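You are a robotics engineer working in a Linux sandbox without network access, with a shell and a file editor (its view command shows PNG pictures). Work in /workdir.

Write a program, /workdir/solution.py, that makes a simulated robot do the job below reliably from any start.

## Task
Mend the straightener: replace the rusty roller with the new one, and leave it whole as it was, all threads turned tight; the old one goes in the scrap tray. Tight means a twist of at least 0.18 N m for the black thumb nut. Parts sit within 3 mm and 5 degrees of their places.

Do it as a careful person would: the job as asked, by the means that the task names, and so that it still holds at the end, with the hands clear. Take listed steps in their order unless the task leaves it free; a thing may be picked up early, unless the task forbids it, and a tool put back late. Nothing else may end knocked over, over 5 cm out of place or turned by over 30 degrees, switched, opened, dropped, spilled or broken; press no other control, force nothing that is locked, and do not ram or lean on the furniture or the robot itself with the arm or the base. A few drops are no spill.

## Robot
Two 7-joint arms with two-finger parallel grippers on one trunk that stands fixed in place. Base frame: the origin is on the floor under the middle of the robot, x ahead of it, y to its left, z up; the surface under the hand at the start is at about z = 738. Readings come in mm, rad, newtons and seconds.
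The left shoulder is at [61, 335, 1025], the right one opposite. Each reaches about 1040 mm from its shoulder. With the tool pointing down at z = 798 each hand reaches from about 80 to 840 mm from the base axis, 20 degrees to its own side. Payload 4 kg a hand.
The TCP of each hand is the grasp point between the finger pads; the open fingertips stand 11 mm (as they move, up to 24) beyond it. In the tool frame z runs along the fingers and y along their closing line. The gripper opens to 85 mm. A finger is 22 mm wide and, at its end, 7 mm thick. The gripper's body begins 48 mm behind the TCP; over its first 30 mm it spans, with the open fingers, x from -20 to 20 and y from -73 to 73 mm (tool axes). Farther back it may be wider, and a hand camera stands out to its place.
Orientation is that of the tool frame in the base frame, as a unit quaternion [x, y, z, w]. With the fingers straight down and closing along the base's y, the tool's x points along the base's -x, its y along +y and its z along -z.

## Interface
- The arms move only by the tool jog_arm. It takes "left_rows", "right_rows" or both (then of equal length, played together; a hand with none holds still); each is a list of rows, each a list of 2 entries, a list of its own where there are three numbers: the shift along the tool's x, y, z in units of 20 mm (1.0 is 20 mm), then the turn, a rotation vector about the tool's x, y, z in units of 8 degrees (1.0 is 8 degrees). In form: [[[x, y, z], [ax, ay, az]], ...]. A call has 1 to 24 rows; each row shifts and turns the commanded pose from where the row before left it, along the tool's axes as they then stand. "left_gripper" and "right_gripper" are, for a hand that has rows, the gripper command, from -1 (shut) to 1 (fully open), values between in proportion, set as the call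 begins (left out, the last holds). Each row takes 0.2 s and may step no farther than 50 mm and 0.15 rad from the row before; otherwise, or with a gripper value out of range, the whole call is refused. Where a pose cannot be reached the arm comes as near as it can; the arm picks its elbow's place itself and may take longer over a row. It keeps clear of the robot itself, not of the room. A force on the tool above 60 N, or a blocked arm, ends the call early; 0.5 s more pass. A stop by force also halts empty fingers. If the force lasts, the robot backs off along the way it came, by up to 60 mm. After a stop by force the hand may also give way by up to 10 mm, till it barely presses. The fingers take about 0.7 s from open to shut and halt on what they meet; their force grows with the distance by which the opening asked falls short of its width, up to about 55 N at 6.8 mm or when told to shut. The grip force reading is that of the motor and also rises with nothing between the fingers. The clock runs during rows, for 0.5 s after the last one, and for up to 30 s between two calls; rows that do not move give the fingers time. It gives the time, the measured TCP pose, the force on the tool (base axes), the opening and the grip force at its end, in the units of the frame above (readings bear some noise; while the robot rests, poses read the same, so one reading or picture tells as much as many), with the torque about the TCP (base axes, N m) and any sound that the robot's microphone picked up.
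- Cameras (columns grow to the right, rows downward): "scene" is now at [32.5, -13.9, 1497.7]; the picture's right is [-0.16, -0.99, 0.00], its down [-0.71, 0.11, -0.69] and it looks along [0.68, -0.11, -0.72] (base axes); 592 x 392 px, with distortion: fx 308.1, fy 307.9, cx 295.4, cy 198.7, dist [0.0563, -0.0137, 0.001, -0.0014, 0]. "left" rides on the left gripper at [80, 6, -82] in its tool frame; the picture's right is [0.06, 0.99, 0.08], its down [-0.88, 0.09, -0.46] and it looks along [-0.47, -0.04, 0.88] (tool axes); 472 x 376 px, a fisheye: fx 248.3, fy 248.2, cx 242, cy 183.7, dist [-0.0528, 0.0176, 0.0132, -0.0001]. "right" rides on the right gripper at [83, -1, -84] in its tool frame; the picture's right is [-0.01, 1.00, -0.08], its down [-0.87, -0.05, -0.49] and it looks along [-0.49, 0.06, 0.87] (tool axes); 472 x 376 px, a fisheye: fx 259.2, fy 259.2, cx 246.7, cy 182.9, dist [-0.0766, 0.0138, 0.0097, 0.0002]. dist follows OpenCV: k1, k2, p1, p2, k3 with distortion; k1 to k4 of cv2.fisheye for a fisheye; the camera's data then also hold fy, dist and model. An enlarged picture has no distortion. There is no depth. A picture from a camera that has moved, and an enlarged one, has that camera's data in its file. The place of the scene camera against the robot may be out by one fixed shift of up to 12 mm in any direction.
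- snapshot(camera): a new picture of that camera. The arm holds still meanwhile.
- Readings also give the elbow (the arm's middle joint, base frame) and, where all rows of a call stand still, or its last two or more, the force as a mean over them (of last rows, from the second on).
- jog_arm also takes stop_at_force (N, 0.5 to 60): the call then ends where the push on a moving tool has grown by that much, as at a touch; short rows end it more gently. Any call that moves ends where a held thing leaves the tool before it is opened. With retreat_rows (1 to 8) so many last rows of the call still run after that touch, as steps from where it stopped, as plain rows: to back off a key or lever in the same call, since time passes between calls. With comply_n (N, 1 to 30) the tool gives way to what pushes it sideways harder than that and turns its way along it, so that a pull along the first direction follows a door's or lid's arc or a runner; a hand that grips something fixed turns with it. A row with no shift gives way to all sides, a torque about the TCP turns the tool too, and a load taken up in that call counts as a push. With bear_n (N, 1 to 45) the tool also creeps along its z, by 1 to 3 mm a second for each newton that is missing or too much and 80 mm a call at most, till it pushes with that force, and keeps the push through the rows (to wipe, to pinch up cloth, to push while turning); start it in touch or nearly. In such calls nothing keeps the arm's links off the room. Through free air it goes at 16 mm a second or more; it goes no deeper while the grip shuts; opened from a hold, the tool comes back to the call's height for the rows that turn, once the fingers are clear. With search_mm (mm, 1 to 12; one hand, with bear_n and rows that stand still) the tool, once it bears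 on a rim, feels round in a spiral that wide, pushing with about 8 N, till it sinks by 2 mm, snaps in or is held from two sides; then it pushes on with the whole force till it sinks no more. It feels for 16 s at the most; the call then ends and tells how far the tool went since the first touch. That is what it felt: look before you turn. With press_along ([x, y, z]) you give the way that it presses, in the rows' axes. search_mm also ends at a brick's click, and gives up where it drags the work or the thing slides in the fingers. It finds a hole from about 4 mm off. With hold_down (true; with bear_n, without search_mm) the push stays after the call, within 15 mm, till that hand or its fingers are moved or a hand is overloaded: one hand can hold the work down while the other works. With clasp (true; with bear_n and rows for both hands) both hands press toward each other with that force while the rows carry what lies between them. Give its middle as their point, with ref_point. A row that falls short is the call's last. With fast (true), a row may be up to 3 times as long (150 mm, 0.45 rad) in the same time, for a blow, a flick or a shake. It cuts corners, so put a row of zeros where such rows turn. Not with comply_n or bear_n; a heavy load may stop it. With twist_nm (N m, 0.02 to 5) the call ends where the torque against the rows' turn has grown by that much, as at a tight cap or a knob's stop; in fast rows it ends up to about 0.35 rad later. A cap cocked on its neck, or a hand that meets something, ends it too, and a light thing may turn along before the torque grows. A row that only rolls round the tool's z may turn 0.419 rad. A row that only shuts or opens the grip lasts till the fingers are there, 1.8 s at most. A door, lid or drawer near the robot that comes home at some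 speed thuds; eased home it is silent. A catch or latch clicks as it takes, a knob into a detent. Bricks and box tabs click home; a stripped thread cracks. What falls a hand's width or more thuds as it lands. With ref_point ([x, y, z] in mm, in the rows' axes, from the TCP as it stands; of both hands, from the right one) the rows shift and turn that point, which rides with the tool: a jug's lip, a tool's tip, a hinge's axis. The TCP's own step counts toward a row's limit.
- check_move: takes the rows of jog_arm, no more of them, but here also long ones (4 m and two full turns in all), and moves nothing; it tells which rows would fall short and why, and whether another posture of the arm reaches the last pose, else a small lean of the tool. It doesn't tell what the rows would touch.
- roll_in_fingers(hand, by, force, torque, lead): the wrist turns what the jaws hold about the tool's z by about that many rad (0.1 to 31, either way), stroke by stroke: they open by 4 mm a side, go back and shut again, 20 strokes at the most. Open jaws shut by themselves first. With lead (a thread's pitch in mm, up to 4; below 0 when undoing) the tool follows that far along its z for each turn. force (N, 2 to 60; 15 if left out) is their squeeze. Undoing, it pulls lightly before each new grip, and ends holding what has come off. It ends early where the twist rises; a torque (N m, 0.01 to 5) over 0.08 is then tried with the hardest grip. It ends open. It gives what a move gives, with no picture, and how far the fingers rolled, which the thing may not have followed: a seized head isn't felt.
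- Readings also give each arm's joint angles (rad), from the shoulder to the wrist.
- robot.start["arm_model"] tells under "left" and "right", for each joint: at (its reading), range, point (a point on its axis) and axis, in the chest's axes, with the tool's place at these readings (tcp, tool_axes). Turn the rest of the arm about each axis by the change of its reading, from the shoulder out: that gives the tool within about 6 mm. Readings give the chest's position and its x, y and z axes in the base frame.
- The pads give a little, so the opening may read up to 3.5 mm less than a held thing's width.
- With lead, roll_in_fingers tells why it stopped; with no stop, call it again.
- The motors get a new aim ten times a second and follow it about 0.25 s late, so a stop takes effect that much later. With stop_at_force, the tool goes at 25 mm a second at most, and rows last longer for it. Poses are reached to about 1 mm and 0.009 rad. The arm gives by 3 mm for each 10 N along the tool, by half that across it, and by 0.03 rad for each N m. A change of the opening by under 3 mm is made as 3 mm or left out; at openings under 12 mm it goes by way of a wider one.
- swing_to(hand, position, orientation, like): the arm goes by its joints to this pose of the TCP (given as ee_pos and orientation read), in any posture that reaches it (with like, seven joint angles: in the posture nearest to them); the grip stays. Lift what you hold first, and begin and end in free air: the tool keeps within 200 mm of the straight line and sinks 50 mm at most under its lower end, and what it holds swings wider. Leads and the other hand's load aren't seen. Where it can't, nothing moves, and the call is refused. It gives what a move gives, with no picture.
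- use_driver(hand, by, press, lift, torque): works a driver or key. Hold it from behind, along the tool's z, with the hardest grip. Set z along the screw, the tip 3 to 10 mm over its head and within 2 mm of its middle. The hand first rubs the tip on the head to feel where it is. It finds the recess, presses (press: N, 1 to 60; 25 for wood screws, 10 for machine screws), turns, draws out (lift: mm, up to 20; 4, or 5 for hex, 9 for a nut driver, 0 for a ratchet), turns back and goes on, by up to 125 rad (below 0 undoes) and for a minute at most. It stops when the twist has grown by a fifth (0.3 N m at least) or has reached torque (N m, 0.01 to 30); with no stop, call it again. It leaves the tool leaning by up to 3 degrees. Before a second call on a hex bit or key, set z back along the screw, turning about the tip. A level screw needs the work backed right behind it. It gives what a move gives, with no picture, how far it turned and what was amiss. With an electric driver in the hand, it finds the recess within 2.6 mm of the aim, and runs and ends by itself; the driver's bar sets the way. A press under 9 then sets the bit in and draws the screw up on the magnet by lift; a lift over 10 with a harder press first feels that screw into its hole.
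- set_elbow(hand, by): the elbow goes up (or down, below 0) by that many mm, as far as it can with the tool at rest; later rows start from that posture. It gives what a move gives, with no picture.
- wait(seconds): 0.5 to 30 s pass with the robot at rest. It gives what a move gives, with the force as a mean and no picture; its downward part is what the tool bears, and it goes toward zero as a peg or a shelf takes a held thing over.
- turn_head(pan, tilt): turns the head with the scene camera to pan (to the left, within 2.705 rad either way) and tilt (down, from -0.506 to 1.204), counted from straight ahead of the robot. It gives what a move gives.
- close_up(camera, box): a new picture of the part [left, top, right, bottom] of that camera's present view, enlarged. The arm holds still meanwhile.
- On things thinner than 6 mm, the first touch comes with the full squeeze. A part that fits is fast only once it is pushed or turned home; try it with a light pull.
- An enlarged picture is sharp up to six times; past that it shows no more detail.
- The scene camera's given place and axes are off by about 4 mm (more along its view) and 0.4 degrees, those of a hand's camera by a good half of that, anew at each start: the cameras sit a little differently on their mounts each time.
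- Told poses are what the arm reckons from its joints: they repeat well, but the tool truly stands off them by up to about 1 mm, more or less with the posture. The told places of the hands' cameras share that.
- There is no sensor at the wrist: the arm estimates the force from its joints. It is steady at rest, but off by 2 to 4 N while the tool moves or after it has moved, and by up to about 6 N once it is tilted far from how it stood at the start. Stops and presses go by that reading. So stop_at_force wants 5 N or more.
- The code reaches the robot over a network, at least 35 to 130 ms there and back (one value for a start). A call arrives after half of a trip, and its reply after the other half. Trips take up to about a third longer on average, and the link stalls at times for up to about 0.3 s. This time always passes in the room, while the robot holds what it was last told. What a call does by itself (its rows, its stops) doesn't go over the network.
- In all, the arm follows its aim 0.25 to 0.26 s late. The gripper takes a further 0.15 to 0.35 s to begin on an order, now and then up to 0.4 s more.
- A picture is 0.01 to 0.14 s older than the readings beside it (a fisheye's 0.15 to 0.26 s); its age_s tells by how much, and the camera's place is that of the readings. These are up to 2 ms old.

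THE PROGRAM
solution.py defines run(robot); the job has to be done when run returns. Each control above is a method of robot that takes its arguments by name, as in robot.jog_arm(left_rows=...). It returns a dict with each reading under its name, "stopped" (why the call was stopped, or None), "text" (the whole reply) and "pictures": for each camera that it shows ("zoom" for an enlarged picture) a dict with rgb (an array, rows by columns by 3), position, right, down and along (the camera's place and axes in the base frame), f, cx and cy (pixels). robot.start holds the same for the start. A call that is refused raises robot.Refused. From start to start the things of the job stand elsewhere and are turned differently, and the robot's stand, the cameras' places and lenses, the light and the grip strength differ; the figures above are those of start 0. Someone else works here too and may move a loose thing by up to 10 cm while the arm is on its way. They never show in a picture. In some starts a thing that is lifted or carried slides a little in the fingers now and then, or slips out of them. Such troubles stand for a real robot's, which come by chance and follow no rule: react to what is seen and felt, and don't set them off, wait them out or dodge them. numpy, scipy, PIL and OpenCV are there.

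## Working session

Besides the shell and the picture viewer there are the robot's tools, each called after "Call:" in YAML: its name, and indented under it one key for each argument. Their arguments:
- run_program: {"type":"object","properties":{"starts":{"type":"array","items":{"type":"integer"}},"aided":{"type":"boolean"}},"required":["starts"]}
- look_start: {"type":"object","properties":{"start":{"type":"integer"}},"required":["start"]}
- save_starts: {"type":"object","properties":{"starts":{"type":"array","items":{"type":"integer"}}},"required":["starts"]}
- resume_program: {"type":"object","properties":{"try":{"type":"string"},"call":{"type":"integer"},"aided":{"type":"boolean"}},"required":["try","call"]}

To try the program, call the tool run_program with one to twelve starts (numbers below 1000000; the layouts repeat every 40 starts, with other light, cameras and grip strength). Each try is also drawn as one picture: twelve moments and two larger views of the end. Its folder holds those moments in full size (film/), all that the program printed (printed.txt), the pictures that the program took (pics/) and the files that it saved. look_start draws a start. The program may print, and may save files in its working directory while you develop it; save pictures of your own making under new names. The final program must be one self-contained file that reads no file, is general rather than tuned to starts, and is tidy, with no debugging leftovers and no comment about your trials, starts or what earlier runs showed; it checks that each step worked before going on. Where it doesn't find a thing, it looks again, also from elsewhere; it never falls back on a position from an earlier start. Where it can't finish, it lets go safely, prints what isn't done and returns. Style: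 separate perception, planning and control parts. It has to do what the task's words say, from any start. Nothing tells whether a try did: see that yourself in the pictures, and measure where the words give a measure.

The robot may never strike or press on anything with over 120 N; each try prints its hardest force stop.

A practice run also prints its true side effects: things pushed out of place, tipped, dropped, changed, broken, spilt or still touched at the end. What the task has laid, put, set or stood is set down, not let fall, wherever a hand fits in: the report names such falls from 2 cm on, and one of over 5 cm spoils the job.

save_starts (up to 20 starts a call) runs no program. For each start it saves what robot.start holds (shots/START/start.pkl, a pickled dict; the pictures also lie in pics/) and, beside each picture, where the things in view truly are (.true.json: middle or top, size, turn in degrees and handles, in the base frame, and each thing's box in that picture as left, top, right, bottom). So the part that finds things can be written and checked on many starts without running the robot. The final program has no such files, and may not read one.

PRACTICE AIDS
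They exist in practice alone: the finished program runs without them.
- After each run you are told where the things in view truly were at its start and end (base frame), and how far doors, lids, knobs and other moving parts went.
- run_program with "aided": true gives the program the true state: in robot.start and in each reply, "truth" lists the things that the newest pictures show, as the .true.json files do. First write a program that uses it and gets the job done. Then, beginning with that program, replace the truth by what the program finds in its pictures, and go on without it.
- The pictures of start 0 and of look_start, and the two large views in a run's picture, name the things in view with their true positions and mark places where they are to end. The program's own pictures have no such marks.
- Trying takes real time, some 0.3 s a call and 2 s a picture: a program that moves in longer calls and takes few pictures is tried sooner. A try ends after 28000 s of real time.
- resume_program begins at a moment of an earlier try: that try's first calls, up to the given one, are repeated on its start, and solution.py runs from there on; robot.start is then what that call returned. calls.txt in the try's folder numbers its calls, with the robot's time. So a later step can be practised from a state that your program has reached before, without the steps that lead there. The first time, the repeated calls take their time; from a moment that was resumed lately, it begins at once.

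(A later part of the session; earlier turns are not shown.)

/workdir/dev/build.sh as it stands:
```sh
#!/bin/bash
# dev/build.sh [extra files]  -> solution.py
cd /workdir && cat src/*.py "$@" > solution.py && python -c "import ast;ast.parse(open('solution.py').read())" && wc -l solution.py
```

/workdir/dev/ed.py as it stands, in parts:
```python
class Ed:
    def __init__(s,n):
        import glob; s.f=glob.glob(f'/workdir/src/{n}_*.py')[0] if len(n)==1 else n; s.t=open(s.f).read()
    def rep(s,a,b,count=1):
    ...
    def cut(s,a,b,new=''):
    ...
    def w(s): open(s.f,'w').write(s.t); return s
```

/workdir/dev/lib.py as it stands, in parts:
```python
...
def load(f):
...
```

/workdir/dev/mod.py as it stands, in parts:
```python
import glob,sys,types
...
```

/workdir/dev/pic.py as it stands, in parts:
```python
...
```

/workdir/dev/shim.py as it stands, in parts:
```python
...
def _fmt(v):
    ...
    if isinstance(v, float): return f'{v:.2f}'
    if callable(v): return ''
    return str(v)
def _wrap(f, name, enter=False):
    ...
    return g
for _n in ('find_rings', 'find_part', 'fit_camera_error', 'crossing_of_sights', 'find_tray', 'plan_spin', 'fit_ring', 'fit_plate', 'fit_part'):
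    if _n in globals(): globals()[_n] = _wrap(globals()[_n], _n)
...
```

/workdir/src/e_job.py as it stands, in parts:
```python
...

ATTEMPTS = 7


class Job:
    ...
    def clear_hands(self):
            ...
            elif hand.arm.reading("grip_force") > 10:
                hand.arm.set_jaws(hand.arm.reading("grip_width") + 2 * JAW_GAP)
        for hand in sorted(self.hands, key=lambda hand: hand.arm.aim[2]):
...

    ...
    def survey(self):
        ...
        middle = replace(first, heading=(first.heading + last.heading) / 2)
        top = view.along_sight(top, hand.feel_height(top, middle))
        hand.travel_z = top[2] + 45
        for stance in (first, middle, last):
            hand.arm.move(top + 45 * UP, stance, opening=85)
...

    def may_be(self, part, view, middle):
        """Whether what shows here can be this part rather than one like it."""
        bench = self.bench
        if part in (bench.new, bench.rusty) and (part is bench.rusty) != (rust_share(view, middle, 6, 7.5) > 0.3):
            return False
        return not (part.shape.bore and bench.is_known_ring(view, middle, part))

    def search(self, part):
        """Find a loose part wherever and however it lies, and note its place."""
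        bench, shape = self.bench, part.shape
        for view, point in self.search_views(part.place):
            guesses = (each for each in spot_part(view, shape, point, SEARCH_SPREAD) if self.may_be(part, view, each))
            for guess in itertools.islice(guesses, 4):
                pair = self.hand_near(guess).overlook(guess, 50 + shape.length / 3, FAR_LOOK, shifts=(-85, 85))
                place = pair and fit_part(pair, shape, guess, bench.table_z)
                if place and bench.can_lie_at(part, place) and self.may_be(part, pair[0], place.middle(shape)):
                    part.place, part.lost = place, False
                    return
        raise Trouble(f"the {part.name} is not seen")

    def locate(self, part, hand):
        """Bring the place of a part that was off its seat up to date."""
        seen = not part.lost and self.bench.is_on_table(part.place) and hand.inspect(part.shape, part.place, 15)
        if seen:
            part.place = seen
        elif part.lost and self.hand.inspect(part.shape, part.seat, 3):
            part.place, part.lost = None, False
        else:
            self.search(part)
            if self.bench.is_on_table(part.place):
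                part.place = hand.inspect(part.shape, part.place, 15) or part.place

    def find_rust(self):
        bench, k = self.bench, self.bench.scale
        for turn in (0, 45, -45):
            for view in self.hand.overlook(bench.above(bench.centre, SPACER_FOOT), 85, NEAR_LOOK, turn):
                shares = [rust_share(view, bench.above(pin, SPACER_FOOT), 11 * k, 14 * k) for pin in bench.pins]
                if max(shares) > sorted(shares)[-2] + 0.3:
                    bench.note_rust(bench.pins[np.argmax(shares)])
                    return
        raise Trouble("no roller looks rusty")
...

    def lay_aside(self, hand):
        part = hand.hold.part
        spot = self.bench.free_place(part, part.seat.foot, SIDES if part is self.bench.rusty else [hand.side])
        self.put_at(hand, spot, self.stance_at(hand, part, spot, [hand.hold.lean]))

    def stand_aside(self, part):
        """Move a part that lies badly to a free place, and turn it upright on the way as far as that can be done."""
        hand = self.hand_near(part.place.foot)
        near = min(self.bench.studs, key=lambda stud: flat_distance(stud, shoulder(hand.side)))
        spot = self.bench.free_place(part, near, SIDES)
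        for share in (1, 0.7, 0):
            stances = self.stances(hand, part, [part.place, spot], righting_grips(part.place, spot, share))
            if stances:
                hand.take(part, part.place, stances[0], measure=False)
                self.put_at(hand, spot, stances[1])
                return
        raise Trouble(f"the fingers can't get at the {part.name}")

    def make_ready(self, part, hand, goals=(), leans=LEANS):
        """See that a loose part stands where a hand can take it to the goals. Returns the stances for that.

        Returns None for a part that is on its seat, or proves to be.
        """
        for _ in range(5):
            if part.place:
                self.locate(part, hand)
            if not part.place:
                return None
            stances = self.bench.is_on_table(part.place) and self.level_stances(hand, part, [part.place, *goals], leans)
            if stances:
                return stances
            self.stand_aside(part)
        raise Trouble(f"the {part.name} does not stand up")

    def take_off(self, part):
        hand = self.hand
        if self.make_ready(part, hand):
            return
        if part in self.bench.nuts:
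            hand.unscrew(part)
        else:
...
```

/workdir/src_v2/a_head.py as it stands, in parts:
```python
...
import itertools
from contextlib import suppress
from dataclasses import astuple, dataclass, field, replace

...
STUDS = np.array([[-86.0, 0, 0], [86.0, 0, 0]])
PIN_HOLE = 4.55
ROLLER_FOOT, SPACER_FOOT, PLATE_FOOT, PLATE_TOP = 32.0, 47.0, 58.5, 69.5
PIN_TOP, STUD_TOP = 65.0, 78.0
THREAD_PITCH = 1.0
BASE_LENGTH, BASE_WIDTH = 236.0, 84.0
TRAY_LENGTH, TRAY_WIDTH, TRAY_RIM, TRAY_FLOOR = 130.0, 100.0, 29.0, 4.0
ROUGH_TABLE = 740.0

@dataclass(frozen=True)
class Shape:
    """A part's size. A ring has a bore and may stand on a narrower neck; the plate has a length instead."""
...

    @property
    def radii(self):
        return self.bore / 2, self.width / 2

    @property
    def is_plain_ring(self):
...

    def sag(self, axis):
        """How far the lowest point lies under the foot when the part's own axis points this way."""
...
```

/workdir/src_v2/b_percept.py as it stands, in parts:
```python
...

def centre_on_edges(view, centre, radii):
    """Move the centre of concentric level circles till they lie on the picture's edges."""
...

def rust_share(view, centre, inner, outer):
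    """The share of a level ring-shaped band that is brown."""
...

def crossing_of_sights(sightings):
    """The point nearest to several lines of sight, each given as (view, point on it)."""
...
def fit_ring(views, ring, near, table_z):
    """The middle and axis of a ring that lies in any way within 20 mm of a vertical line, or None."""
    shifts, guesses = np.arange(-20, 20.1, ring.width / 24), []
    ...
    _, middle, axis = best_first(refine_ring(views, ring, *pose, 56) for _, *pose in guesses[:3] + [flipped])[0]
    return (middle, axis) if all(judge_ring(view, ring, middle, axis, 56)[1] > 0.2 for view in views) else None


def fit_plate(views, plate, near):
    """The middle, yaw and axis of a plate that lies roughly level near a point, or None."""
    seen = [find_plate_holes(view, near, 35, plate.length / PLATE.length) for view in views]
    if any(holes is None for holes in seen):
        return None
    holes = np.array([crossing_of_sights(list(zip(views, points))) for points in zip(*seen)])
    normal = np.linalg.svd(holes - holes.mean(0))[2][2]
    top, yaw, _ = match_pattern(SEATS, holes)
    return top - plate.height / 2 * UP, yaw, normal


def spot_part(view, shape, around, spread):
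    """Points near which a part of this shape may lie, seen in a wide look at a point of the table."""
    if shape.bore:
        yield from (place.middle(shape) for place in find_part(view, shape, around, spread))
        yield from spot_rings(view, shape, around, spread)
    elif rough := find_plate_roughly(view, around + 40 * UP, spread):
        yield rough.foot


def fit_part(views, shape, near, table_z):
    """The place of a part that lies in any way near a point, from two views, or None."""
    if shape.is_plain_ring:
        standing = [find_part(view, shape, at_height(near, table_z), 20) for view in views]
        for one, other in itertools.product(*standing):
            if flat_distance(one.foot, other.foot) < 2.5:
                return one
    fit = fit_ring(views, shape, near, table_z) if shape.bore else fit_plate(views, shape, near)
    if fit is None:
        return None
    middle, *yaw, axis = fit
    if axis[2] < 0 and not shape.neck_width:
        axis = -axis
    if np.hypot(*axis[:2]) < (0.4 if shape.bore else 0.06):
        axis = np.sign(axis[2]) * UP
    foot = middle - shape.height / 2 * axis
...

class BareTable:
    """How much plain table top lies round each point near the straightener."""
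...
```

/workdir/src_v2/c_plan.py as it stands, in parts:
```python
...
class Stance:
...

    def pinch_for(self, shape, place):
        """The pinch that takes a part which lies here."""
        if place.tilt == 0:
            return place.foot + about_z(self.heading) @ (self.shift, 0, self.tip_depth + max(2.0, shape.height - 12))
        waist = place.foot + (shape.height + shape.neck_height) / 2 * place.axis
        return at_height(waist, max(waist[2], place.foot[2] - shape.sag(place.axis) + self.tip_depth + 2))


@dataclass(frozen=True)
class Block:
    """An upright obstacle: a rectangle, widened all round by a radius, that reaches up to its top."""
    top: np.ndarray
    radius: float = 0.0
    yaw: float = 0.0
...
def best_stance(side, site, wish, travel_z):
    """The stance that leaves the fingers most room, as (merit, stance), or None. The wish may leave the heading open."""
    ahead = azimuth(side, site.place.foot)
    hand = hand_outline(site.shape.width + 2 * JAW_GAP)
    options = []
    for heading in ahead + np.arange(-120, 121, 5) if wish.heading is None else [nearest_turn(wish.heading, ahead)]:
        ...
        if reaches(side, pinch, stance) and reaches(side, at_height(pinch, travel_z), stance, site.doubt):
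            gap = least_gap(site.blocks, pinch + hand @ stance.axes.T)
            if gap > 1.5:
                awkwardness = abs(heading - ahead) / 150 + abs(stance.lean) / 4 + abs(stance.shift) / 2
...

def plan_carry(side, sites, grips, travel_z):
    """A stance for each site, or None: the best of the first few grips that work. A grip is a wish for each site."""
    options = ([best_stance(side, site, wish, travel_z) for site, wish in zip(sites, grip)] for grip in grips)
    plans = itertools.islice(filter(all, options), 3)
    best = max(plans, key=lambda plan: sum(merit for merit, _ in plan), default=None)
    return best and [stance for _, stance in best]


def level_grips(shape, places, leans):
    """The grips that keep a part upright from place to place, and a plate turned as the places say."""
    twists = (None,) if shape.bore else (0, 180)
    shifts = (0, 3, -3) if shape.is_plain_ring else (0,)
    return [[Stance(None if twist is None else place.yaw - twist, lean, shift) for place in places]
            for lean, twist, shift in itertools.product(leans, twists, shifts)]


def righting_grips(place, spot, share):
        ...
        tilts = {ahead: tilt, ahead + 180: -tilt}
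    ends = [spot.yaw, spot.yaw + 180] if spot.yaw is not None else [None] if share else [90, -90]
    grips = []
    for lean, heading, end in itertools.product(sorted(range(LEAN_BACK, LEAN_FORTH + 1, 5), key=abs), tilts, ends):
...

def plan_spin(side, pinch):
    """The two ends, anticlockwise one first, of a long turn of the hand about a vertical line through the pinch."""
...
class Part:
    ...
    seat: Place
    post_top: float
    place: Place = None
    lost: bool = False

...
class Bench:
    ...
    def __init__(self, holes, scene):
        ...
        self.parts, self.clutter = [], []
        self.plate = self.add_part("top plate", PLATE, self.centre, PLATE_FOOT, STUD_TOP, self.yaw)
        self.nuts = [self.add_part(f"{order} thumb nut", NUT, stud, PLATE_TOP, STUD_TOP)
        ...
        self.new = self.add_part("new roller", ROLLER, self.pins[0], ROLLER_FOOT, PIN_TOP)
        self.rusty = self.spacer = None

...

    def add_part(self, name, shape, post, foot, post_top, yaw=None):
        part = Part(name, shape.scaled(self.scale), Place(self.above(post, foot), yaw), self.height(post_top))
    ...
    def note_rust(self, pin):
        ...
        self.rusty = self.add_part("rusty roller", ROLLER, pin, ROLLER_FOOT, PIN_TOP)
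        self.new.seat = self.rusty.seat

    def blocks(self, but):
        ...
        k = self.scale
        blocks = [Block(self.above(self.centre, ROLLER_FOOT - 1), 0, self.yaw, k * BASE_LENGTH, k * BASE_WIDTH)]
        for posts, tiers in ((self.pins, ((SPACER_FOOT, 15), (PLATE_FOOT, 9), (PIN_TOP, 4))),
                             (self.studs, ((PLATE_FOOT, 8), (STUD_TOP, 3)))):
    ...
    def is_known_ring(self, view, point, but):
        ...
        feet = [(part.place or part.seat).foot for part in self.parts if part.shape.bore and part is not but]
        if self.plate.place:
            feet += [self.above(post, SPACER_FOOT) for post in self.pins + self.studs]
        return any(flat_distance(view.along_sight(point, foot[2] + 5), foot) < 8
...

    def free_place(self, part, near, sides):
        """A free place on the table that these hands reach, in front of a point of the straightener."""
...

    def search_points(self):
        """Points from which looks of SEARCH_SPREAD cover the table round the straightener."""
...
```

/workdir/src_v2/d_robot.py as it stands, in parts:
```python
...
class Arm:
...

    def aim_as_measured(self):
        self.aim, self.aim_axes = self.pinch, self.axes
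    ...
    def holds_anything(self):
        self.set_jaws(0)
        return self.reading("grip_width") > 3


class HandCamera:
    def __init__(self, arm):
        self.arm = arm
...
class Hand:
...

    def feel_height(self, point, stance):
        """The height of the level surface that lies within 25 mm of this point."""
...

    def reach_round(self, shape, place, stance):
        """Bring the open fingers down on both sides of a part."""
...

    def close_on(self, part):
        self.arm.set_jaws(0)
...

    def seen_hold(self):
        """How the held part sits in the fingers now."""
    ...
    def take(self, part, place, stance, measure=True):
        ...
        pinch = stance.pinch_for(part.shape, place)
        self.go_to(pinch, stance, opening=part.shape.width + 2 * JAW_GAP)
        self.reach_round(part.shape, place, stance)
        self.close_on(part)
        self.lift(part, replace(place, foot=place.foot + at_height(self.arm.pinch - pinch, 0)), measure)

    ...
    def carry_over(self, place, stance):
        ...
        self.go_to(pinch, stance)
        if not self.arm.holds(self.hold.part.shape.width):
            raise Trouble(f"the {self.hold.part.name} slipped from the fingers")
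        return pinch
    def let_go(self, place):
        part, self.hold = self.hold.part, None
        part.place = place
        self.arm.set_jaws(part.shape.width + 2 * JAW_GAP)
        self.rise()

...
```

View /workdir/pics/f1.png

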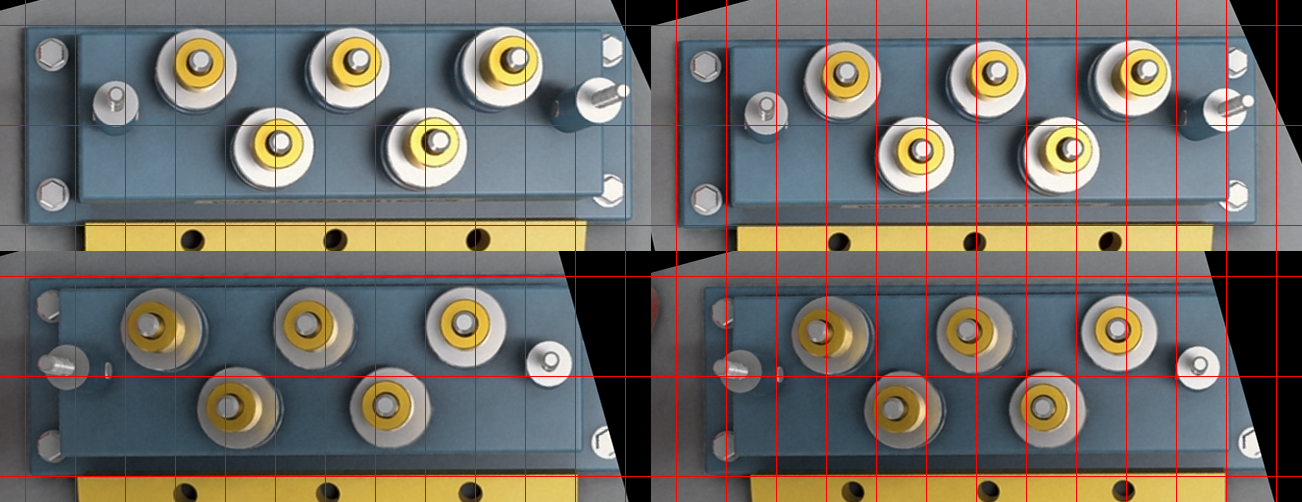

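```bash
cd /workdir && dev/py dev/mkfit.py runs/019* runs/020* runs/021* runs/022* runs/023* > /tmp/fits.txt; head -1 /tmp/fits.txt; cat > /tmp/h.py <<'E'
from evfit import *
def sat(rgb): return np.ptp(rgb,axis=-1)/(rgb.max(-1)+10)
out={}
for i,c in enumerate(C):
    if not c['true']: continue
    V=views(c); ring=SH[c['kind']].scaled(c['k']); m=np.array(c['true'][1])
    if c['true'][3] in (0,180): m=m+UP*ring.height/2
    for v in V:
        rgb=v.colours(m+np.linspace(ring.bore/2+.5,ring.bore/2+2.5,5)[:,None,None]*spokes(48))
        out.setdefault(c['true'][0],[]).append((i,np.median(sat(rgb)),(sat(rgb)<0.25).mean(),(is_yellow(rgb)|(rgb.min(-1)>215)).mean(),is_brown(rgb).mean()))
for k,v in out.items():
    v=np.array(v); print(k,len(v))
    for j,n in ((1,'sat'),(2,'grey'),(3,'brass'),(4,'brown')): print('  ',n,np.percentile(v[:,j],[0,5,25,50,75,95,100]).round(2))
v=np.array(out['brass spacer']); print([(int(r[0]),round(r[3],2),C[int(r[0])]['true'][1][2]) for r in v if r[3]<0.45][:20])
# base colour
import glob,re
from pic import files
s=[]
for run in sorted(glob.glob('runs/02[12]_*')):
    L=open(run+'/log.txt').read(); m=re.search(r'find_rust.*?#(\d+) pic',L,re.S)
    if not m: continue
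    v=View(load(files(run)[int(m[1])])); m=re.search(r'take right top plate P\(\[(.*?)\],(.*?)\)',L); c=np.array(m[1].split(),float)
    s.append(np.median(sat(v.colours((c-28*UP+np.array([[x,-22,0] for x in (-70,-60,0,60,70)])@about_z(float(m[2])).T)[None]))))
print(np.sort(s).round(2))
E
dev/py /tmp/h.py
```

```text
585 399 107
black thumb nut 136
   sat [0.02 0.03 0.05 0.08 0.09 0.15 0.65]
   grey [0.18 1.   1.   1.   1.   1.   1.  ]
   brass [0.   0.   0.   0.   0.   0.   0.85]
   brown [0.   0.   0.   0.   0.   0.   0.02]
roller 10
   sat [0.   0.   0.06 0.5  0.63 0.68 0.68]
   grey [0.07 0.08 0.11 0.15 1.   1.   1.  ]
   brass [0.   0.02 0.74 0.84 0.87 0.94 0.96]
   brown [0.   0.   0.   0.   0.01 0.08 0.13]
brass spacer 56
   sat [0.01 0.36 0.5  0.64 0.7  0.74 0.75]
   grey [0.   0.   0.04 0.08 0.22 0.41 0.89]
   brass [0.09 0.11 0.27 0.75 0.85 0.96 0.98]
   brown [0.   0.   0.   0.05 0.93 0.98 1.  ]
rusty roller 12
   sat [0.53 0.53 0.54 0.54 0.54 0.56 0.57]
   grey [0. 0. 0. 0. 0. 0. 0.]
   brass [0.24 0.25 0.26 0.3  0.64 0.95 0.96]
   brown [1. 1. 1. 1. 1. 1. 1.]
[(222, np.float64(0.27), 797.0), (234, np.float64(0.09), 786.0), (234, np.float64(0.12), 786.0), (235, np.float64(0.1), 786.0), (235, np.float64(0.11), 786.0), (282, np.float64(0.12), 786.0), (282, np.float64(0.13), 786.0), (297, np.float64(0.09), 786.0), (297, np.float64(0.12), 786.0), (378, np.float64(0.21), 796.0), (378, np.float64(0.25), 796.0), (380, np.float64(0.22), 796.0), (380, np.float64(0.25), 796.0), (390, np.float64(0.23), 798.0), (390, np.float64(0.22), 798.0)]
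[0.13 0.16 0.17 0.18 0.21 0.21 0.21 0.21 0.22 0.22 0.24 0.26 0.27 0.27 0.27 0.28 0.28 0.3  0.3  0.31 0.33 0.33 0.37]
```

```bash
cd /workdir && dev/py - <<'E'
from ed import Ed
a=Ed('a')
a.rep("BASE_LENGTH, BASE_WIDTH = 236.0, 84.0\n","BASE_TIERS = ((240.0, 76.0, 12.0), (200.0, 64.0, 31.0))\n")
a.rep("PIN_HOLE = 4.55\n","BOLTS = np.array([[x, y, 10.0] for x in (-110, 110) for y in (-28, 28)])\nPIN_HOLE = 4.55\n")
a.rep('''    def sag(self, axis):''','''    def span(self, axis, across):
        """The room that the part takes along a line across it when its own axis points this way."""
        angle = np.radians(angle_between(axis, across))
        return self.width * np.sin(angle) + (self.height + self.neck_height) * abs(np.cos(angle))

    def sag(self, axis):''')
b=Ed('b')
b.rep('''def centre_on_edges(''','''def is_brassy(rgb):
    return is_yellow(rgb) | (rgb.min(-1) > 215)


def is_grey(rgb):
    return np.ptp(rgb, axis=-1) < 0.27 * (rgb.max(-1) + 10)


def centre_on_edges(''')
b.cut('def rust_share','def crossing_of','''def colour_share(view, has_colour, centre, inner, outer):
    """The share of a level ring-shaped band that has a colour."""
    return float(has_colour(view.colours(centre + np.linspace(inner, outer, 5)[:, None, None] * spokes(48))).mean())


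''')
b.rep('"""The middle and axis of a ring that lies in any way within 20 mm of a vertical line, or None."""','"""The wholeness, middle and axis of the best fitting ring, lying in any way, within 20 mm of a vertical line."""')
b.rep("    return (middle, axis) if all(judge_ring(view, ring, middle, axis, 56)[1] > 0.2 for view in views) else None","    return min(judge_ring(view, ring, middle, axis, 56)[1] for view in views), middle, axis")
b.cut('def fit_plate','def spot_part','''def fit_plate(views, plate, near):
    """The middle, axis and yaw of a plate that lies roughly level near a point, or None."""
    seen = [find_plate_holes(view, near, 35, plate.length / PLATE.length) for view in views]
    if any(holes is None for holes in seen):
        return None
    holes = np.array([crossing_of_sights(list(zip(views, points))) for points in zip(*seen)])
    normal = np.linalg.svd(holes - holes.mean(0))[2][2]
    top, yaw, _ = match_pattern(SEATS, holes)
    return top - plate.height / 2 * UP, normal, yaw


def settle(shape, table_z, middle, axis, yaw=None):
    """A fitted pose as a place, made upright and put on the table if it nearly is."""
    if axis[2] < 0 and not shape.neck_width:
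        axis = -axis
    if np.hypot(*axis[:2]) < (0.4 if shape.bore else 0.06):
        axis = np.sign(axis[2]) * UP
    foot = middle - shape.height / 2 * axis
    if abs(foot[2] - shape.sag(axis) - table_z) < 6:
        foot[2] = table_z + shape.sag(axis)
    return Place(foot, yaw, axis)


''')
b.cut('def fit_part','class BareTable','''def fit_part(views, shape, near, table_z):
    """A part that lies in any way near a point, from two views, as (sureness, place), or None."""
    if not shape.bore:
        pose = fit_plate(views, shape, near)
        return pose and (1.0, settle(shape, table_z, *pose))
    if shape.is_plain_ring:
        standing = [find_part(view, shape, at_height(near, table_z), 20) for view in views]
        for one, other in itertools.product(*standing):
            if flat_distance(one.foot, other.foot) < 2.5:
                return 1.0, one
    wholeness, *pose = fit_ring(views, shape, near, table_z)
    return (wholeness, settle(shape, table_z, *pose)) if wholeness > 0.2 else None


''')
c=Ed('c')
c.cut('    def pinch_for','@dataclass(frozen=True)\nclass Block','''    def pinch_for(self, shape, place):
        """The pinch that takes a part which lies here."""
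        foot = place.foot + self.shift * about_z(self.heading)[:, 0]
        if place.tilt == 0:
            return foot + (self.tip_depth + max(2.0, shape.height - 12)) * UP
        waist = foot + (shape.height + shape.neck_height) / 2 * place.axis
        return at_height(waist, max(waist[2], foot[2] - shape.sag(place.axis) + self.tip_depth + 2))

    def opening_for(self, shape, place):
        return shape.span(place.axis, self.axes[:, 1]) + 2 * JAW_GAP


''')
c.rep("    hand = hand_outline(site.shape.width + 2 * JAW_GAP)\n","")
c.rep("            gap = least_gap(site.blocks, pinch + hand @ stance.axes.T)\n","            hand = hand_outline(stance.opening_for(site.shape, site.place))\n            gap = least_gap(site.blocks, pinch + hand @ stance.axes.T)\n")
c.rep('"""The stance that leaves the fingers most room, as (merit, stance), or None. The wish may leave the heading open."""','"""The stance with most room for the fingers, as (merit, stance), or None. The wish may leave the heading open."""')
c.cut('def plan_carry','def level_grips','''def plan_carry(side, sites, grips, travel_z):
    """A stance for each site, or None: the best of the first few grips that work. A grip is a wish for each site."""
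    plans = []
    for grip in grips:
        options = (best_stance(side, site, wish, travel_z) for site, wish in zip(sites, grip))
        options = list(itertools.takewhile(bool, options))
        if len(options) == len(sites):
            merits, stances = zip(*options)
            plans.append((sum(merits), stances))
        if len(plans) == 3:
            break
    return best_first(plans)[0][1] if plans else None


''')
c.rep("    ends = [spot.yaw, spot.yaw + 180] if spot.yaw is not None else [None] if share else [90, -90]\n","    ends = [None] if spot.yaw is None else [spot.yaw, spot.yaw + 180]\n")
c.rep('''def plan_spin(''','''def clearing_grips(shape, place, spot):
    """The grips, off centre and askew too, that bring a part to a spot as it lies. A tilted ring then points aside."""
    if not shape.bore:
        headings = [(place.yaw + first, spot.yaw + last) for first in (0, 180) for last in (0, 180)]
    elif place.tilt in (0, 180):
        headings = [(None, None)]
    else:
        headings = [(bearing(place.axis) + skew, aside + skew)
                    for skew in (0, 180, 90, -90, 30, -30, 60, -60, 120, -120, 150, -150) for aside in (90, -90)]
    shift = 5 + shape.length / 5
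    return [[Stance(heading, lean, side * shift) for heading in pair]
            for pair, lean, side in itertools.product(headings, (0, 15, -15), (0, 1, -1))]


def plan_drag(side, site, travel_z):
    """Where and how shut fingers can bear on a part, and the way that draws it clear of its neighbours, or None."""
    middle = site.place.middle(site.shape)
    top = Place(middle + site.shape.span(site.place.axis, UP) / 2 * UP)
    stances = plan_carry(side, [Site(Shape(0, 0), top, site.blocks)], [[Stance(None, lean)] for lean in LEANS], travel_z)
    way = max(45 * spokes(24), key=lambda way: sum(least_gap(site.blocks, middle + [t * way]) for t in (0.3, 1)))
    return stances and (top.foot, stances[0], way)


def plan_spin(''')
c.rep('''    post_top: float
    place: Place = None''','''    post_top: float
    has_colour: Callable
    place: Place = None''')
Ed('a').rep("from contextlib import suppress\n","from collections.abc import Callable\nfrom contextlib import suppress\n")
c.cut('        self.plate = self.add_part("top plate"','        self.rusty = self.spacer = None','''        self.plate = self.add_part("top plate", PLATE, is_yellow, self.centre, PLATE_FOOT, STUD_TOP)
        self.nuts = [self.add_part(f"{order} thumb nut", NUT, is_grey, stud, PLATE_TOP, STUD_TOP)
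                     for order, stud in zip(("first", "second"), self.studs)]
        self.new = self.add_part("new roller", ROLLER, is_grey, self.pins[0], ROLLER_FOOT, PIN_TOP)
''')
c.cut('    def add_part','        self.new.seat = ','''    def add_part(self, name, shape, has_colour, post, foot, post_top):
        seat = Place(self.above(post, foot), None if shape.bore else self.yaw)
        self.parts.append(Part(name, shape.scaled(self.scale), seat, self.height(post_top), has_colour))
        return self.parts[-1]

    def note_rust(self, pin):
        self.spacer = self.add_part("spacer", SPACER, is_brassy, pin, SPACER_FOOT, PIN_TOP)
        self.rusty = self.add_part("rusty roller", ROLLER, is_brown, pin, ROLLER_FOOT, PIN_TOP)
''')
c.rep("        blocks = [Block(self.above(self.centre, ROLLER_FOOT - 1), 0, self.yaw, k * BASE_LENGTH, k * BASE_WIDTH)]\n","""        blocks = [Block(self.above(self.centre, top), 0, self.yaw, k * length, k * width)
                  for length, width, top in BASE_TIERS]
""")
c.rep('''        if self.plate.place:
''','''        feet += [self.point(self.scale * bolt) for bolt in BOLTS]
        if self.plate.place:
''')
c.cut('    def free_place','    def search_points','''    def free_places(self, part, near, sides):
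        """Some free places on the table that these hands reach, in front of a point of the straightener."""
        front = about_z(nearest_turn(self.yaw + 90, 180, 180))[:, 0]
        wanted = at_height(near, self.table_z) + (125 if part is self.plate else 215) * front
        spine = np.linspace(-0.5, 0.5, 9)[:, None] * part.shape.length * about_z(self.yaw)[:, 0]
        blocks, half, spots = self.blocks(part), part.shape.width / 2, []
        for x, y in sorted(itertools.product(range(-300, 301, 15), repeat=2), key=np.linalg.norm):
            spot = wanted + (x, y, 0)
            if (len(spots) < 6 and all(flat_distance(spot, other) > 70 for other in spots)
                    and self.table.room(spot + spine) > half + 30 and least_gap(blocks, spot + spine) > half + 45
                    and all(reaches(side, spot + 200 * UP, Stance(0)) for side in sides)):
                spots.append(spot)
        return [Place(spot, part.seat.yaw) for spot in spots]

''')
d=Ed('d')
d.cut('    def feel_height','    def reach_round','''    def touch(self, point, stance):
        """Bring the shut fingers down on the surface that lies within 25 mm of this point. Returns its height."""
        self.go_to(point, stance, opening=0)
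        self.arm.move(point + (stance.tip_depth + 25) * UP)
        if not self.arm.feel_to(point[2] + stance.tip_depth - 25, pace=2):
            raise Trouble("no surface was felt")
        return self.arm.pinch[2] - stance.tip_depth

    def drag(self, point, stance, way):
        """Bear on a part's top and draw it along the table."""
        self.touch(point, stance)
        self.arm.move(self.arm.aim + way, pace=2, bear_n=10)
        self.arm.aim_as_measured()
        self.rise()

''')
d.cut('    def close_on','    def seen_hold','''    def close_on(self, part, any_width=False):
        if not (self.arm.holds_anything() and (any_width or self.arm.holds(part.shape.width))):
            raise Trouble(f"the {part.name} is not in the fingers")

''')
d.rep('''        self.go_to(pinch, stance, opening=part.shape.width + 2 * JAW_GAP)
        self.reach_round(part.shape, place, stance)
        self.close_on(part)
''','''        self.go_to(pinch, stance, stance.opening_for(part.shape, place))
        try:
            self.reach_round(part.shape, place, stance)
            self.close_on(part, any_width=place.tilt > 0)
        except Trouble:
            part.lose(place.foot)
            raise
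''')
d.rep('''        if not self.arm.holds(self.hold.part.shape.width):
            raise Trouble(f"the {self.hold.part.name} slipped''','''        if self.arm.is_shut:
            raise Trouble(f"the {self.hold.part.name} slipped''')
d.rep('''        self.set_jaws(0)
        return self.reading("grip_width") > 3
''','''        self.set_jaws(0)
        return not self.is_shut

    def loosen_jaws(self):
        self.set_jaws(min(self.reading("grip_width") + 1 + 2 * JAW_GAP, 85))
''')
d.rep('''    def aim_as_measured(self):''','''    @property
    def is_shut(self):
        return self.reading("grip_width") < 3

    def aim_as_measured(self):''')
d.rep('''        part.place = place
        self.arm.set_jaws(part.shape.width + 2 * JAW_GAP)
''','''        part.place = place
        self.arm.loosen_jaws()
''')
e=Ed('e')
e.rep('hand.arm.set_jaws(hand.arm.reading("grip_width") + 2 * JAW_GAP)','hand.arm.loosen_jaws()')
e.rep('''        top = view.along_sight(top, hand.feel_height(top, middle))
        hand.travel_z = top[2] + 45
''','''        top = view.along_sight(top, hand.touch(top, middle))
        hand.travel_z = top[2] + 45
        hand.rise()
''')
e.cut('    def may_be','    def find_rust','''    def may_be(self, part, view, middle):
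        """Whether what shows here can be this part rather than one like it."""
        if not part.shape.bore:
            return True
        inner = part.shape.bore / 2 + 0.5
        return (colour_share(view, part.has_colour, middle, inner, inner + 2) > 0.3
                and not self.bench.is_known_ring(view, middle, part))

    def examine(self, part, guess):
        """Look at a point from two sides. Returns (sureness, place) if the part seems to lie there."""
        bench, shape = self.bench, part.shape
        pair = self.hand_near(guess).overlook(guess, 50 + shape.length / 3, FAR_LOOK, shifts=(-85, 85))
        find = pair and fit_part(pair, shape, guess, bench.table_z)
        if find and bench.can_lie_at(part, find[1]) and any(self.may_be(part, v, find[1].middle(shape)) for v in pair):
            return find
        return None

    def search(self, part):
        """Find a loose part wherever and however it lies, and note its place."""
        finds = []
        for view, point in self.search_views(part.place):
            guesses = spot_part(view, part.shape, point, SEARCH_SPREAD)
            for guess in itertools.islice((each for each in guesses if self.may_be(part, view, each)), 4):
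                finds = best_first(filter(None, finds + [self.examine(part, guess)]))
                if finds and finds[0][0] > SURE:
                    break
            if finds:
                part.place, part.lost = finds[0][1], False
                return
        raise Trouble(f"the {part.name} is not seen")

    def confirm(self, part, hand):
        """Whether a near look shows a part upright on the table at its place, which it then makes more exact."""
        seen = self.bench.is_on_table(part.place) and hand.inspect(part.shape, part.place, 15)
        part.place = seen or part.place
        return bool(seen)

    def locate(self, part, hand):
        """Bring the place of a part that was off its seat up to date."""
        if part.lost and self.hand.inspect(part.shape, part.seat, 3):
            part.place, part.lost = None, False
        elif part.lost or not self.confirm(part, hand):
            self.search(part)
            self.confirm(part, hand)

''')
e.rep("ATTEMPTS = 7\n","ATTEMPTS = 7\nSURE = 0.33\n")
e.rep("shares = [rust_share(view, bench.above(pin, SPACER_FOOT), 11 * k, 14 * k) for pin in bench.pins]","""shares = [colour_share(view, is_brown, bench.above(pin, SPACER_FOOT), 11 * k, 14 * k)
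                          for pin in bench.pins]""")
e.cut('    def lay_aside','    def take_off','''    def lay_aside(self, hand):
        part = hand.hold.part
        for spot in self.bench.free_places(part, part.seat.foot, SIDES if part is self.bench.rusty else [hand.side]):
            if stances := self.level_stances(hand, part, [spot], [hand.hold.lean]):
                return self.put_at(hand, spot, stances[0])
        raise Trouble("there is no free place on the table")

    def stand_aside(self, part, suits):
        """Move a part that lies badly to a free place that suits, turning it upright as far as that can be done."""
        bench, hand = self.bench, self.hand_near(part.place.foot)
        near = min(bench.studs, key=lambda stud: flat_distance(stud, shoulder(hand.side)))
        for share, spot in itertools.product((1, 0.7, 0), filter(suits, bench.free_places(part, near, SIDES))):
            grips = righting_grips(part.place, spot, share) if share else clearing_grips(part.shape, part.place, spot)
            if stances := self.stances(hand, part, [part.place, spot], grips):
                hand.take(part, part.place, stances[0], measure=False)
                return self.put_at(hand, spot, stances[1])
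        drag = plan_drag(hand.side, bench.site(part, part.place), bench.travel_z)
        if not drag or part.place.foot[2] > bench.height(ROLLER_FOOT) - 5:
            raise Trouble(f"the fingers can't get at the {part.name}")
        return hand.drag(*drag)

    def make_ready(self, part, hand, goals=(), leans=LEANS):
        """See that a loose part stands where a hand can take it to the goals. Returns the stances for that.

        Returns None for a part that is on its seat, or proves to be.
        """
        def stances_from(place):
            return self.bench.is_on_table(place) and self.level_stances(hand, part, [place, *goals], leans)

        for _ in range(5):
            if part.place:
                self.locate(part, hand)
            if not part.place:
                return None
            if stances := stances_from(part.place):
                return stances
            self.stand_aside(part, stances_from)
            part.lost = True
        raise Trouble(f"the {part.name} does not stand up")

''')
s=Ed('/workdir/dev/shim.py')
s.rep("    if callable(v): return ''","    if callable(v): return ''\n    if isinstance(v, Site): return 'site'")
s.rep("'fit_plate', 'fit_part')","'fit_plate', 'fit_part', 'plan_drag')")
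E
dev/build.sh dev/shim.py dev/chaos.py; python dev/lint.py
cat > /tmp/plan.py <<'E'
# the stuck cases, planned offline
from mod import M
from M import *
from lib import load
import re,time,glob
def P(foot,tilt,to,yaw=None): return Place(np.array(foot),yaw,about_z(to)@about_y(tilt)@UP if tilt<180 else -UP)
class H:
    def __init__(s,side): s.side=side
    def take(s,part,place,st,measure): print('   take',st)
    def set_down(s,spot,st): print('   down',spot.foot.round(),st); return True
    def drag(s,*a): print('   drag',a)
for s,name,place in ((0,'spacer',P([683.43,-109.87,778.27],89,32)),(1,'spacer',P([587.18,-71.8,754.96],86,171)),(3,'first',P([531.73,-41.87,736.73],51,-15)),(5,'first',P([640.12,-139.31,756.11],180,0)),(6,'top',P([632.82,-60.66,749.2],11,-168,-77.75)),(8,'spacer',P([564.36,-137.36,755.4],88,-119)),(9,'spacer',P([555.99,20.18,750.63],89,14)),(10,'spacer',P([605.1,-59.8,742.27],90,-87)),(11,'rusty',P([578.68,72.85,786.91],90,90))):
    run=f'runs/023_start{s}'; L=open(run+'/log.txt').read()
    m=re.search(r'take right top plate P\(\[(.*?)\],(.*?)\)',L); c=np.array(m[1].split(),float); yaw=float(m[2]); tz=float(re.search(r'let_go right P\(\[.*?([\d.]+) *\]',L)[1]); k=(c[2]-tz)/58.5
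    b=Bench(at_height(c,tz+69.5*k)+k*SEATS@about_z(yaw).T,View(load(sorted(glob.glob(run+'/pics/*scene.png'))[1])))
    m=re.search(r'= find_tray.*?-> P\(\[(.*?)\],(.*?)\)',L); b.tray=Place(np.array(m[1].split(),float),float(m[2])); b.tray_doubt=0; b.note_rust(b.pins[0])
    if name in('spacer','rusty'): b.plate.place=Place(np.array({0:[570,-142],1:[510,-63],8:[538,-106],9:[496,-217],10:[570,-65],11:[440,-102]}[s]+[tz]),yaw)
    part=next(p for p in b.parts if name in p.name); part.place=place
    if b.plate.place: b.nuts[0].place=b.nuts[1].place=Place(np.array([430,20,tz]))
    j=Job.__new__(Job); j.bench=b; j.hands=[H('left'),H('right')]; j.hand=j.hands[1]; t=time.time(); print(s,name)
    try: j.stand_aside(part,lambda p:True)
    except Trouble as e: print('  ',e)
    print('   %.1fs'%(time.time()-t))
E
dev/py /tmp/plan.py | sed 's/np.float64//g; s/\(\.[0-9]\)[0-9]*/\1/g'
```

```text
1768 solution.py
undefined set()
unused {'pickle', '__getattr__'}
unknown attrs {'wait', 'as_rotvec', 'add', 'as_matrix', 'fun', 'process_time', 'close_up', 'random', 'turn_head', 'jog_arm', 'swing_to', 'uniform', 'snapshot', 'apply', 'wraps'}
long [264, 493, 802, 1437, 1692, 1694, 1710, 1713, 1717, 1729, 1734, 1741, 1748, 1760, 1763]
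0 spacer
   the fingers can't get at the spacer
   1.1s
1 spacer
   take Stance(heading=(-9.0), lean=30, shift=0.0)
   down [ 414. -136.  746.] Stance(heading=(28.7), lean=(-30.1), shift=0.0)
   0.1s
3 first
   take Stance(heading=(-15.0), lean=-15, shift=0.0)
   down [ 375. -203.  731.] Stance(heading=(-47.9), lean=(20.6), shift=0.0)
   0.3s
5 first
   take Stance(heading=(-16.8), lean=-15, shift=0.0)
   down [ 502. -186.  739.] Stance(heading=(-86.9), lean=(51.5), shift=0.0)
   0.8s
6 top
   drag (array([631.7, -60.8, 764.4]), Stance(heading=(25.2), lean=0, shift=0.0), array([-43.4, -11.6,   0.        ]))
   1.5s
8 spacer
   take Stance(heading=(-29.0), lean=0, shift=(5.0))
   down [ 430. -236.  747.] Stance(heading=(0.0), lean=0, shift=(5.0))
   0.3s
9 spacer
   take Stance(heading=(104.0), lean=0, shift=(0.0))
   down [ 396. -255.  741.] Stance(heading=(0.0), lean=0, shift=(0.0))
   0.2s
10 spacer
   take Stance(heading=(3.0), lean=0, shift=(5.0))
   down [ 474. -146.  733.] Stance(heading=(0.0), lean=0, shift=(5.0))
   0.3s
11 rusty
   take Stance(heading=(-2.8e-14), lean=0, shift=(0.0))
   down [ 356. -126.  737.] Stance(heading=(0.0), lean=0, shift=(0.0))
   0.2s
```

```bash
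cd /workdir && ls && wc -l src/*.py && cat dev/build.sh && cat src/a_head.py
```

```text
dev
pics
runs
shots
solution.py
src
src_v1
src_v2
start0
  139 src/a_head.py
  477 src/b_percept.py
  341 src/c_plan.py
  412 src/d_robot.py
  309 src/e_job.py
 1678 total
#!/bin/bash
# dev/build.sh [extra files]  -> solution.py
cd /workdir && cat src/*.py "$@" > solution.py && python -c "import ast;ast.parse(open('solution.py').read())" && wc -l solution.py
"""Mend the wire straightener: swap its rusty roller for the new one.

The straightener is taken apart (thumb nuts, top plate, one spacer), the rusty
roller goes in the scrap tray, and all is put back in the leaflet's order.
Lengths are in mm and angles in degrees; points are in the base frame unless
said otherwise.
"""
import copy
import itertools
from collections.abc import Callable
from contextlib import suppress
from dataclasses import astuple, dataclass, field, replace

import cv2
import numpy as np
from scipy.optimize import least_squares, minimize
from scipy.spatial.transform import Rotation

UP = np.array([0.0, 0.0, 1.0])


class Trouble(Exception):
    """A step could not be done."""


def about_z(angle):
    return Rotation.from_euler("z", angle, degrees=True).as_matrix()


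def about_y(angle):
    return Rotation.from_euler("y", angle, degrees=True).as_matrix()


def unit(vector):
    return vector / np.linalg.norm(vector)


def bearing(vector):
    return np.degrees(np.arctan2(vector[1], vector[0]))


def angle_between(a, b):
    return np.degrees(np.arccos(np.clip(unit(a) @ unit(b), -1, 1)))


def nearest_turn(angle, to, period=360.0):
    """The angle, moved by whole periods to lie nearest to another."""
    return to + (angle - to + period / 2) % period - period / 2


def best_first(options):
    """Tuples that begin with their merit, in its order."""
    return sorted(options, key=lambda option: -option[0])


def at_height(point, z):
    return np.array([point[0], point[1], z], float)


def flat_distance(a, b):
    return float(np.hypot(a[0] - b[0], a[1] - b[1]))


# =============================================================================
# The straightener's proportions. Its true size is measured, as one scale.
# Its own axes: x along the plate, y toward the row of three rollers, z up.
# =============================================================================

SEATS = np.array([[-56, 14.5, 0], [56, 14.5, 0], [0, 14.5, 0], [-28, -14.5, 0], [28, -14.5, 0]])
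STUDS = np.array([[-86.0, 0, 0], [86.0, 0, 0]])
BOLTS = np.array([[x, y, 10.0] for x in (-110, 110) for y in (-28, 28)])
PIN_HOLE = 4.55
ROLLER_FOOT, SPACER_FOOT, PLATE_FOOT, PLATE_TOP = 32.0, 47.0, 58.5, 69.5
PIN_TOP, STUD_TOP = 65.0, 78.0
THREAD_PITCH = 1.0
BASE_TIERS = ((240.0, 76.0, 12.0), (200.0, 64.0, 31.0))
TRAY_LENGTH, TRAY_WIDTH, TRAY_RIM, TRAY_FLOOR = 130.0, 100.0, 29.0, 4.0
ROUGH_TABLE = 740.0


@dataclass(frozen=True)
class Shape:
    """A part's size. A ring has a bore and may stand on a narrower neck; the plate has a length instead."""
    width: float
    height: float
    bore: float = 0.0
    neck_width: float = 0.0
    neck_height: float = 0.0
    length: float = 0.0

    def scaled(self, scale):
        return Shape(*(scale * size for size in astuple(self)))

    @property
    def radii(self):
        return self.bore / 2, self.width / 2

    @property
    def is_plain_ring(self):
        return self.bore > 0 and self.neck_width == 0

    @property
    def tiers(self):
        """A ring's cylinders as (radius, bottom, top), with the heights counted from its middle."""
        bottom, step, top = np.array([0, self.neck_height, self.height]) - self.height / 2
        return [tier for tier in ((self.neck_width / 2, bottom, step), (self.width / 2, step, top)) if tier[0]]

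    def span(self, axis, across):
        """The room that the part takes along a line across it when its own axis points this way."""
        angle = np.radians(angle_between(axis, across))
        return self.width * np.sin(angle) + (self.height + self.neck_height) * abs(np.cos(angle))

    def sag(self, axis):
        """How far the lowest point lies under the foot when the part's own axis points this way."""
        sine = np.hypot(*axis[:2])
        return max(radius * sine - (z + self.height / 2) * axis[2] for radius, *ends in self.tiers for z in ends)


NUT = Shape(24.6, 18.0, bore=6.9, neck_width=13.5, neck_height=5.8)
SPACER = Shape(18.0, 10.4, bore=9.0)
ROLLER = Shape(30.0, 15.0, bore=9.0)
PLATE = Shape(44.0, 11.0, length=196.0)


@dataclass(frozen=True)
class Place:
    """The middle of a thing's underside, the way its long side points unless it is round, and its own upward axis."""
    foot: np.ndarray
    yaw: float = None
    axis: np.ndarray = field(default_factory=UP.copy)

    @property
    def tilt(self):
        return angle_between(self.axis, UP)

    def middle(self, shape):
        return self.foot + shape.height / 2 * self.axis
```

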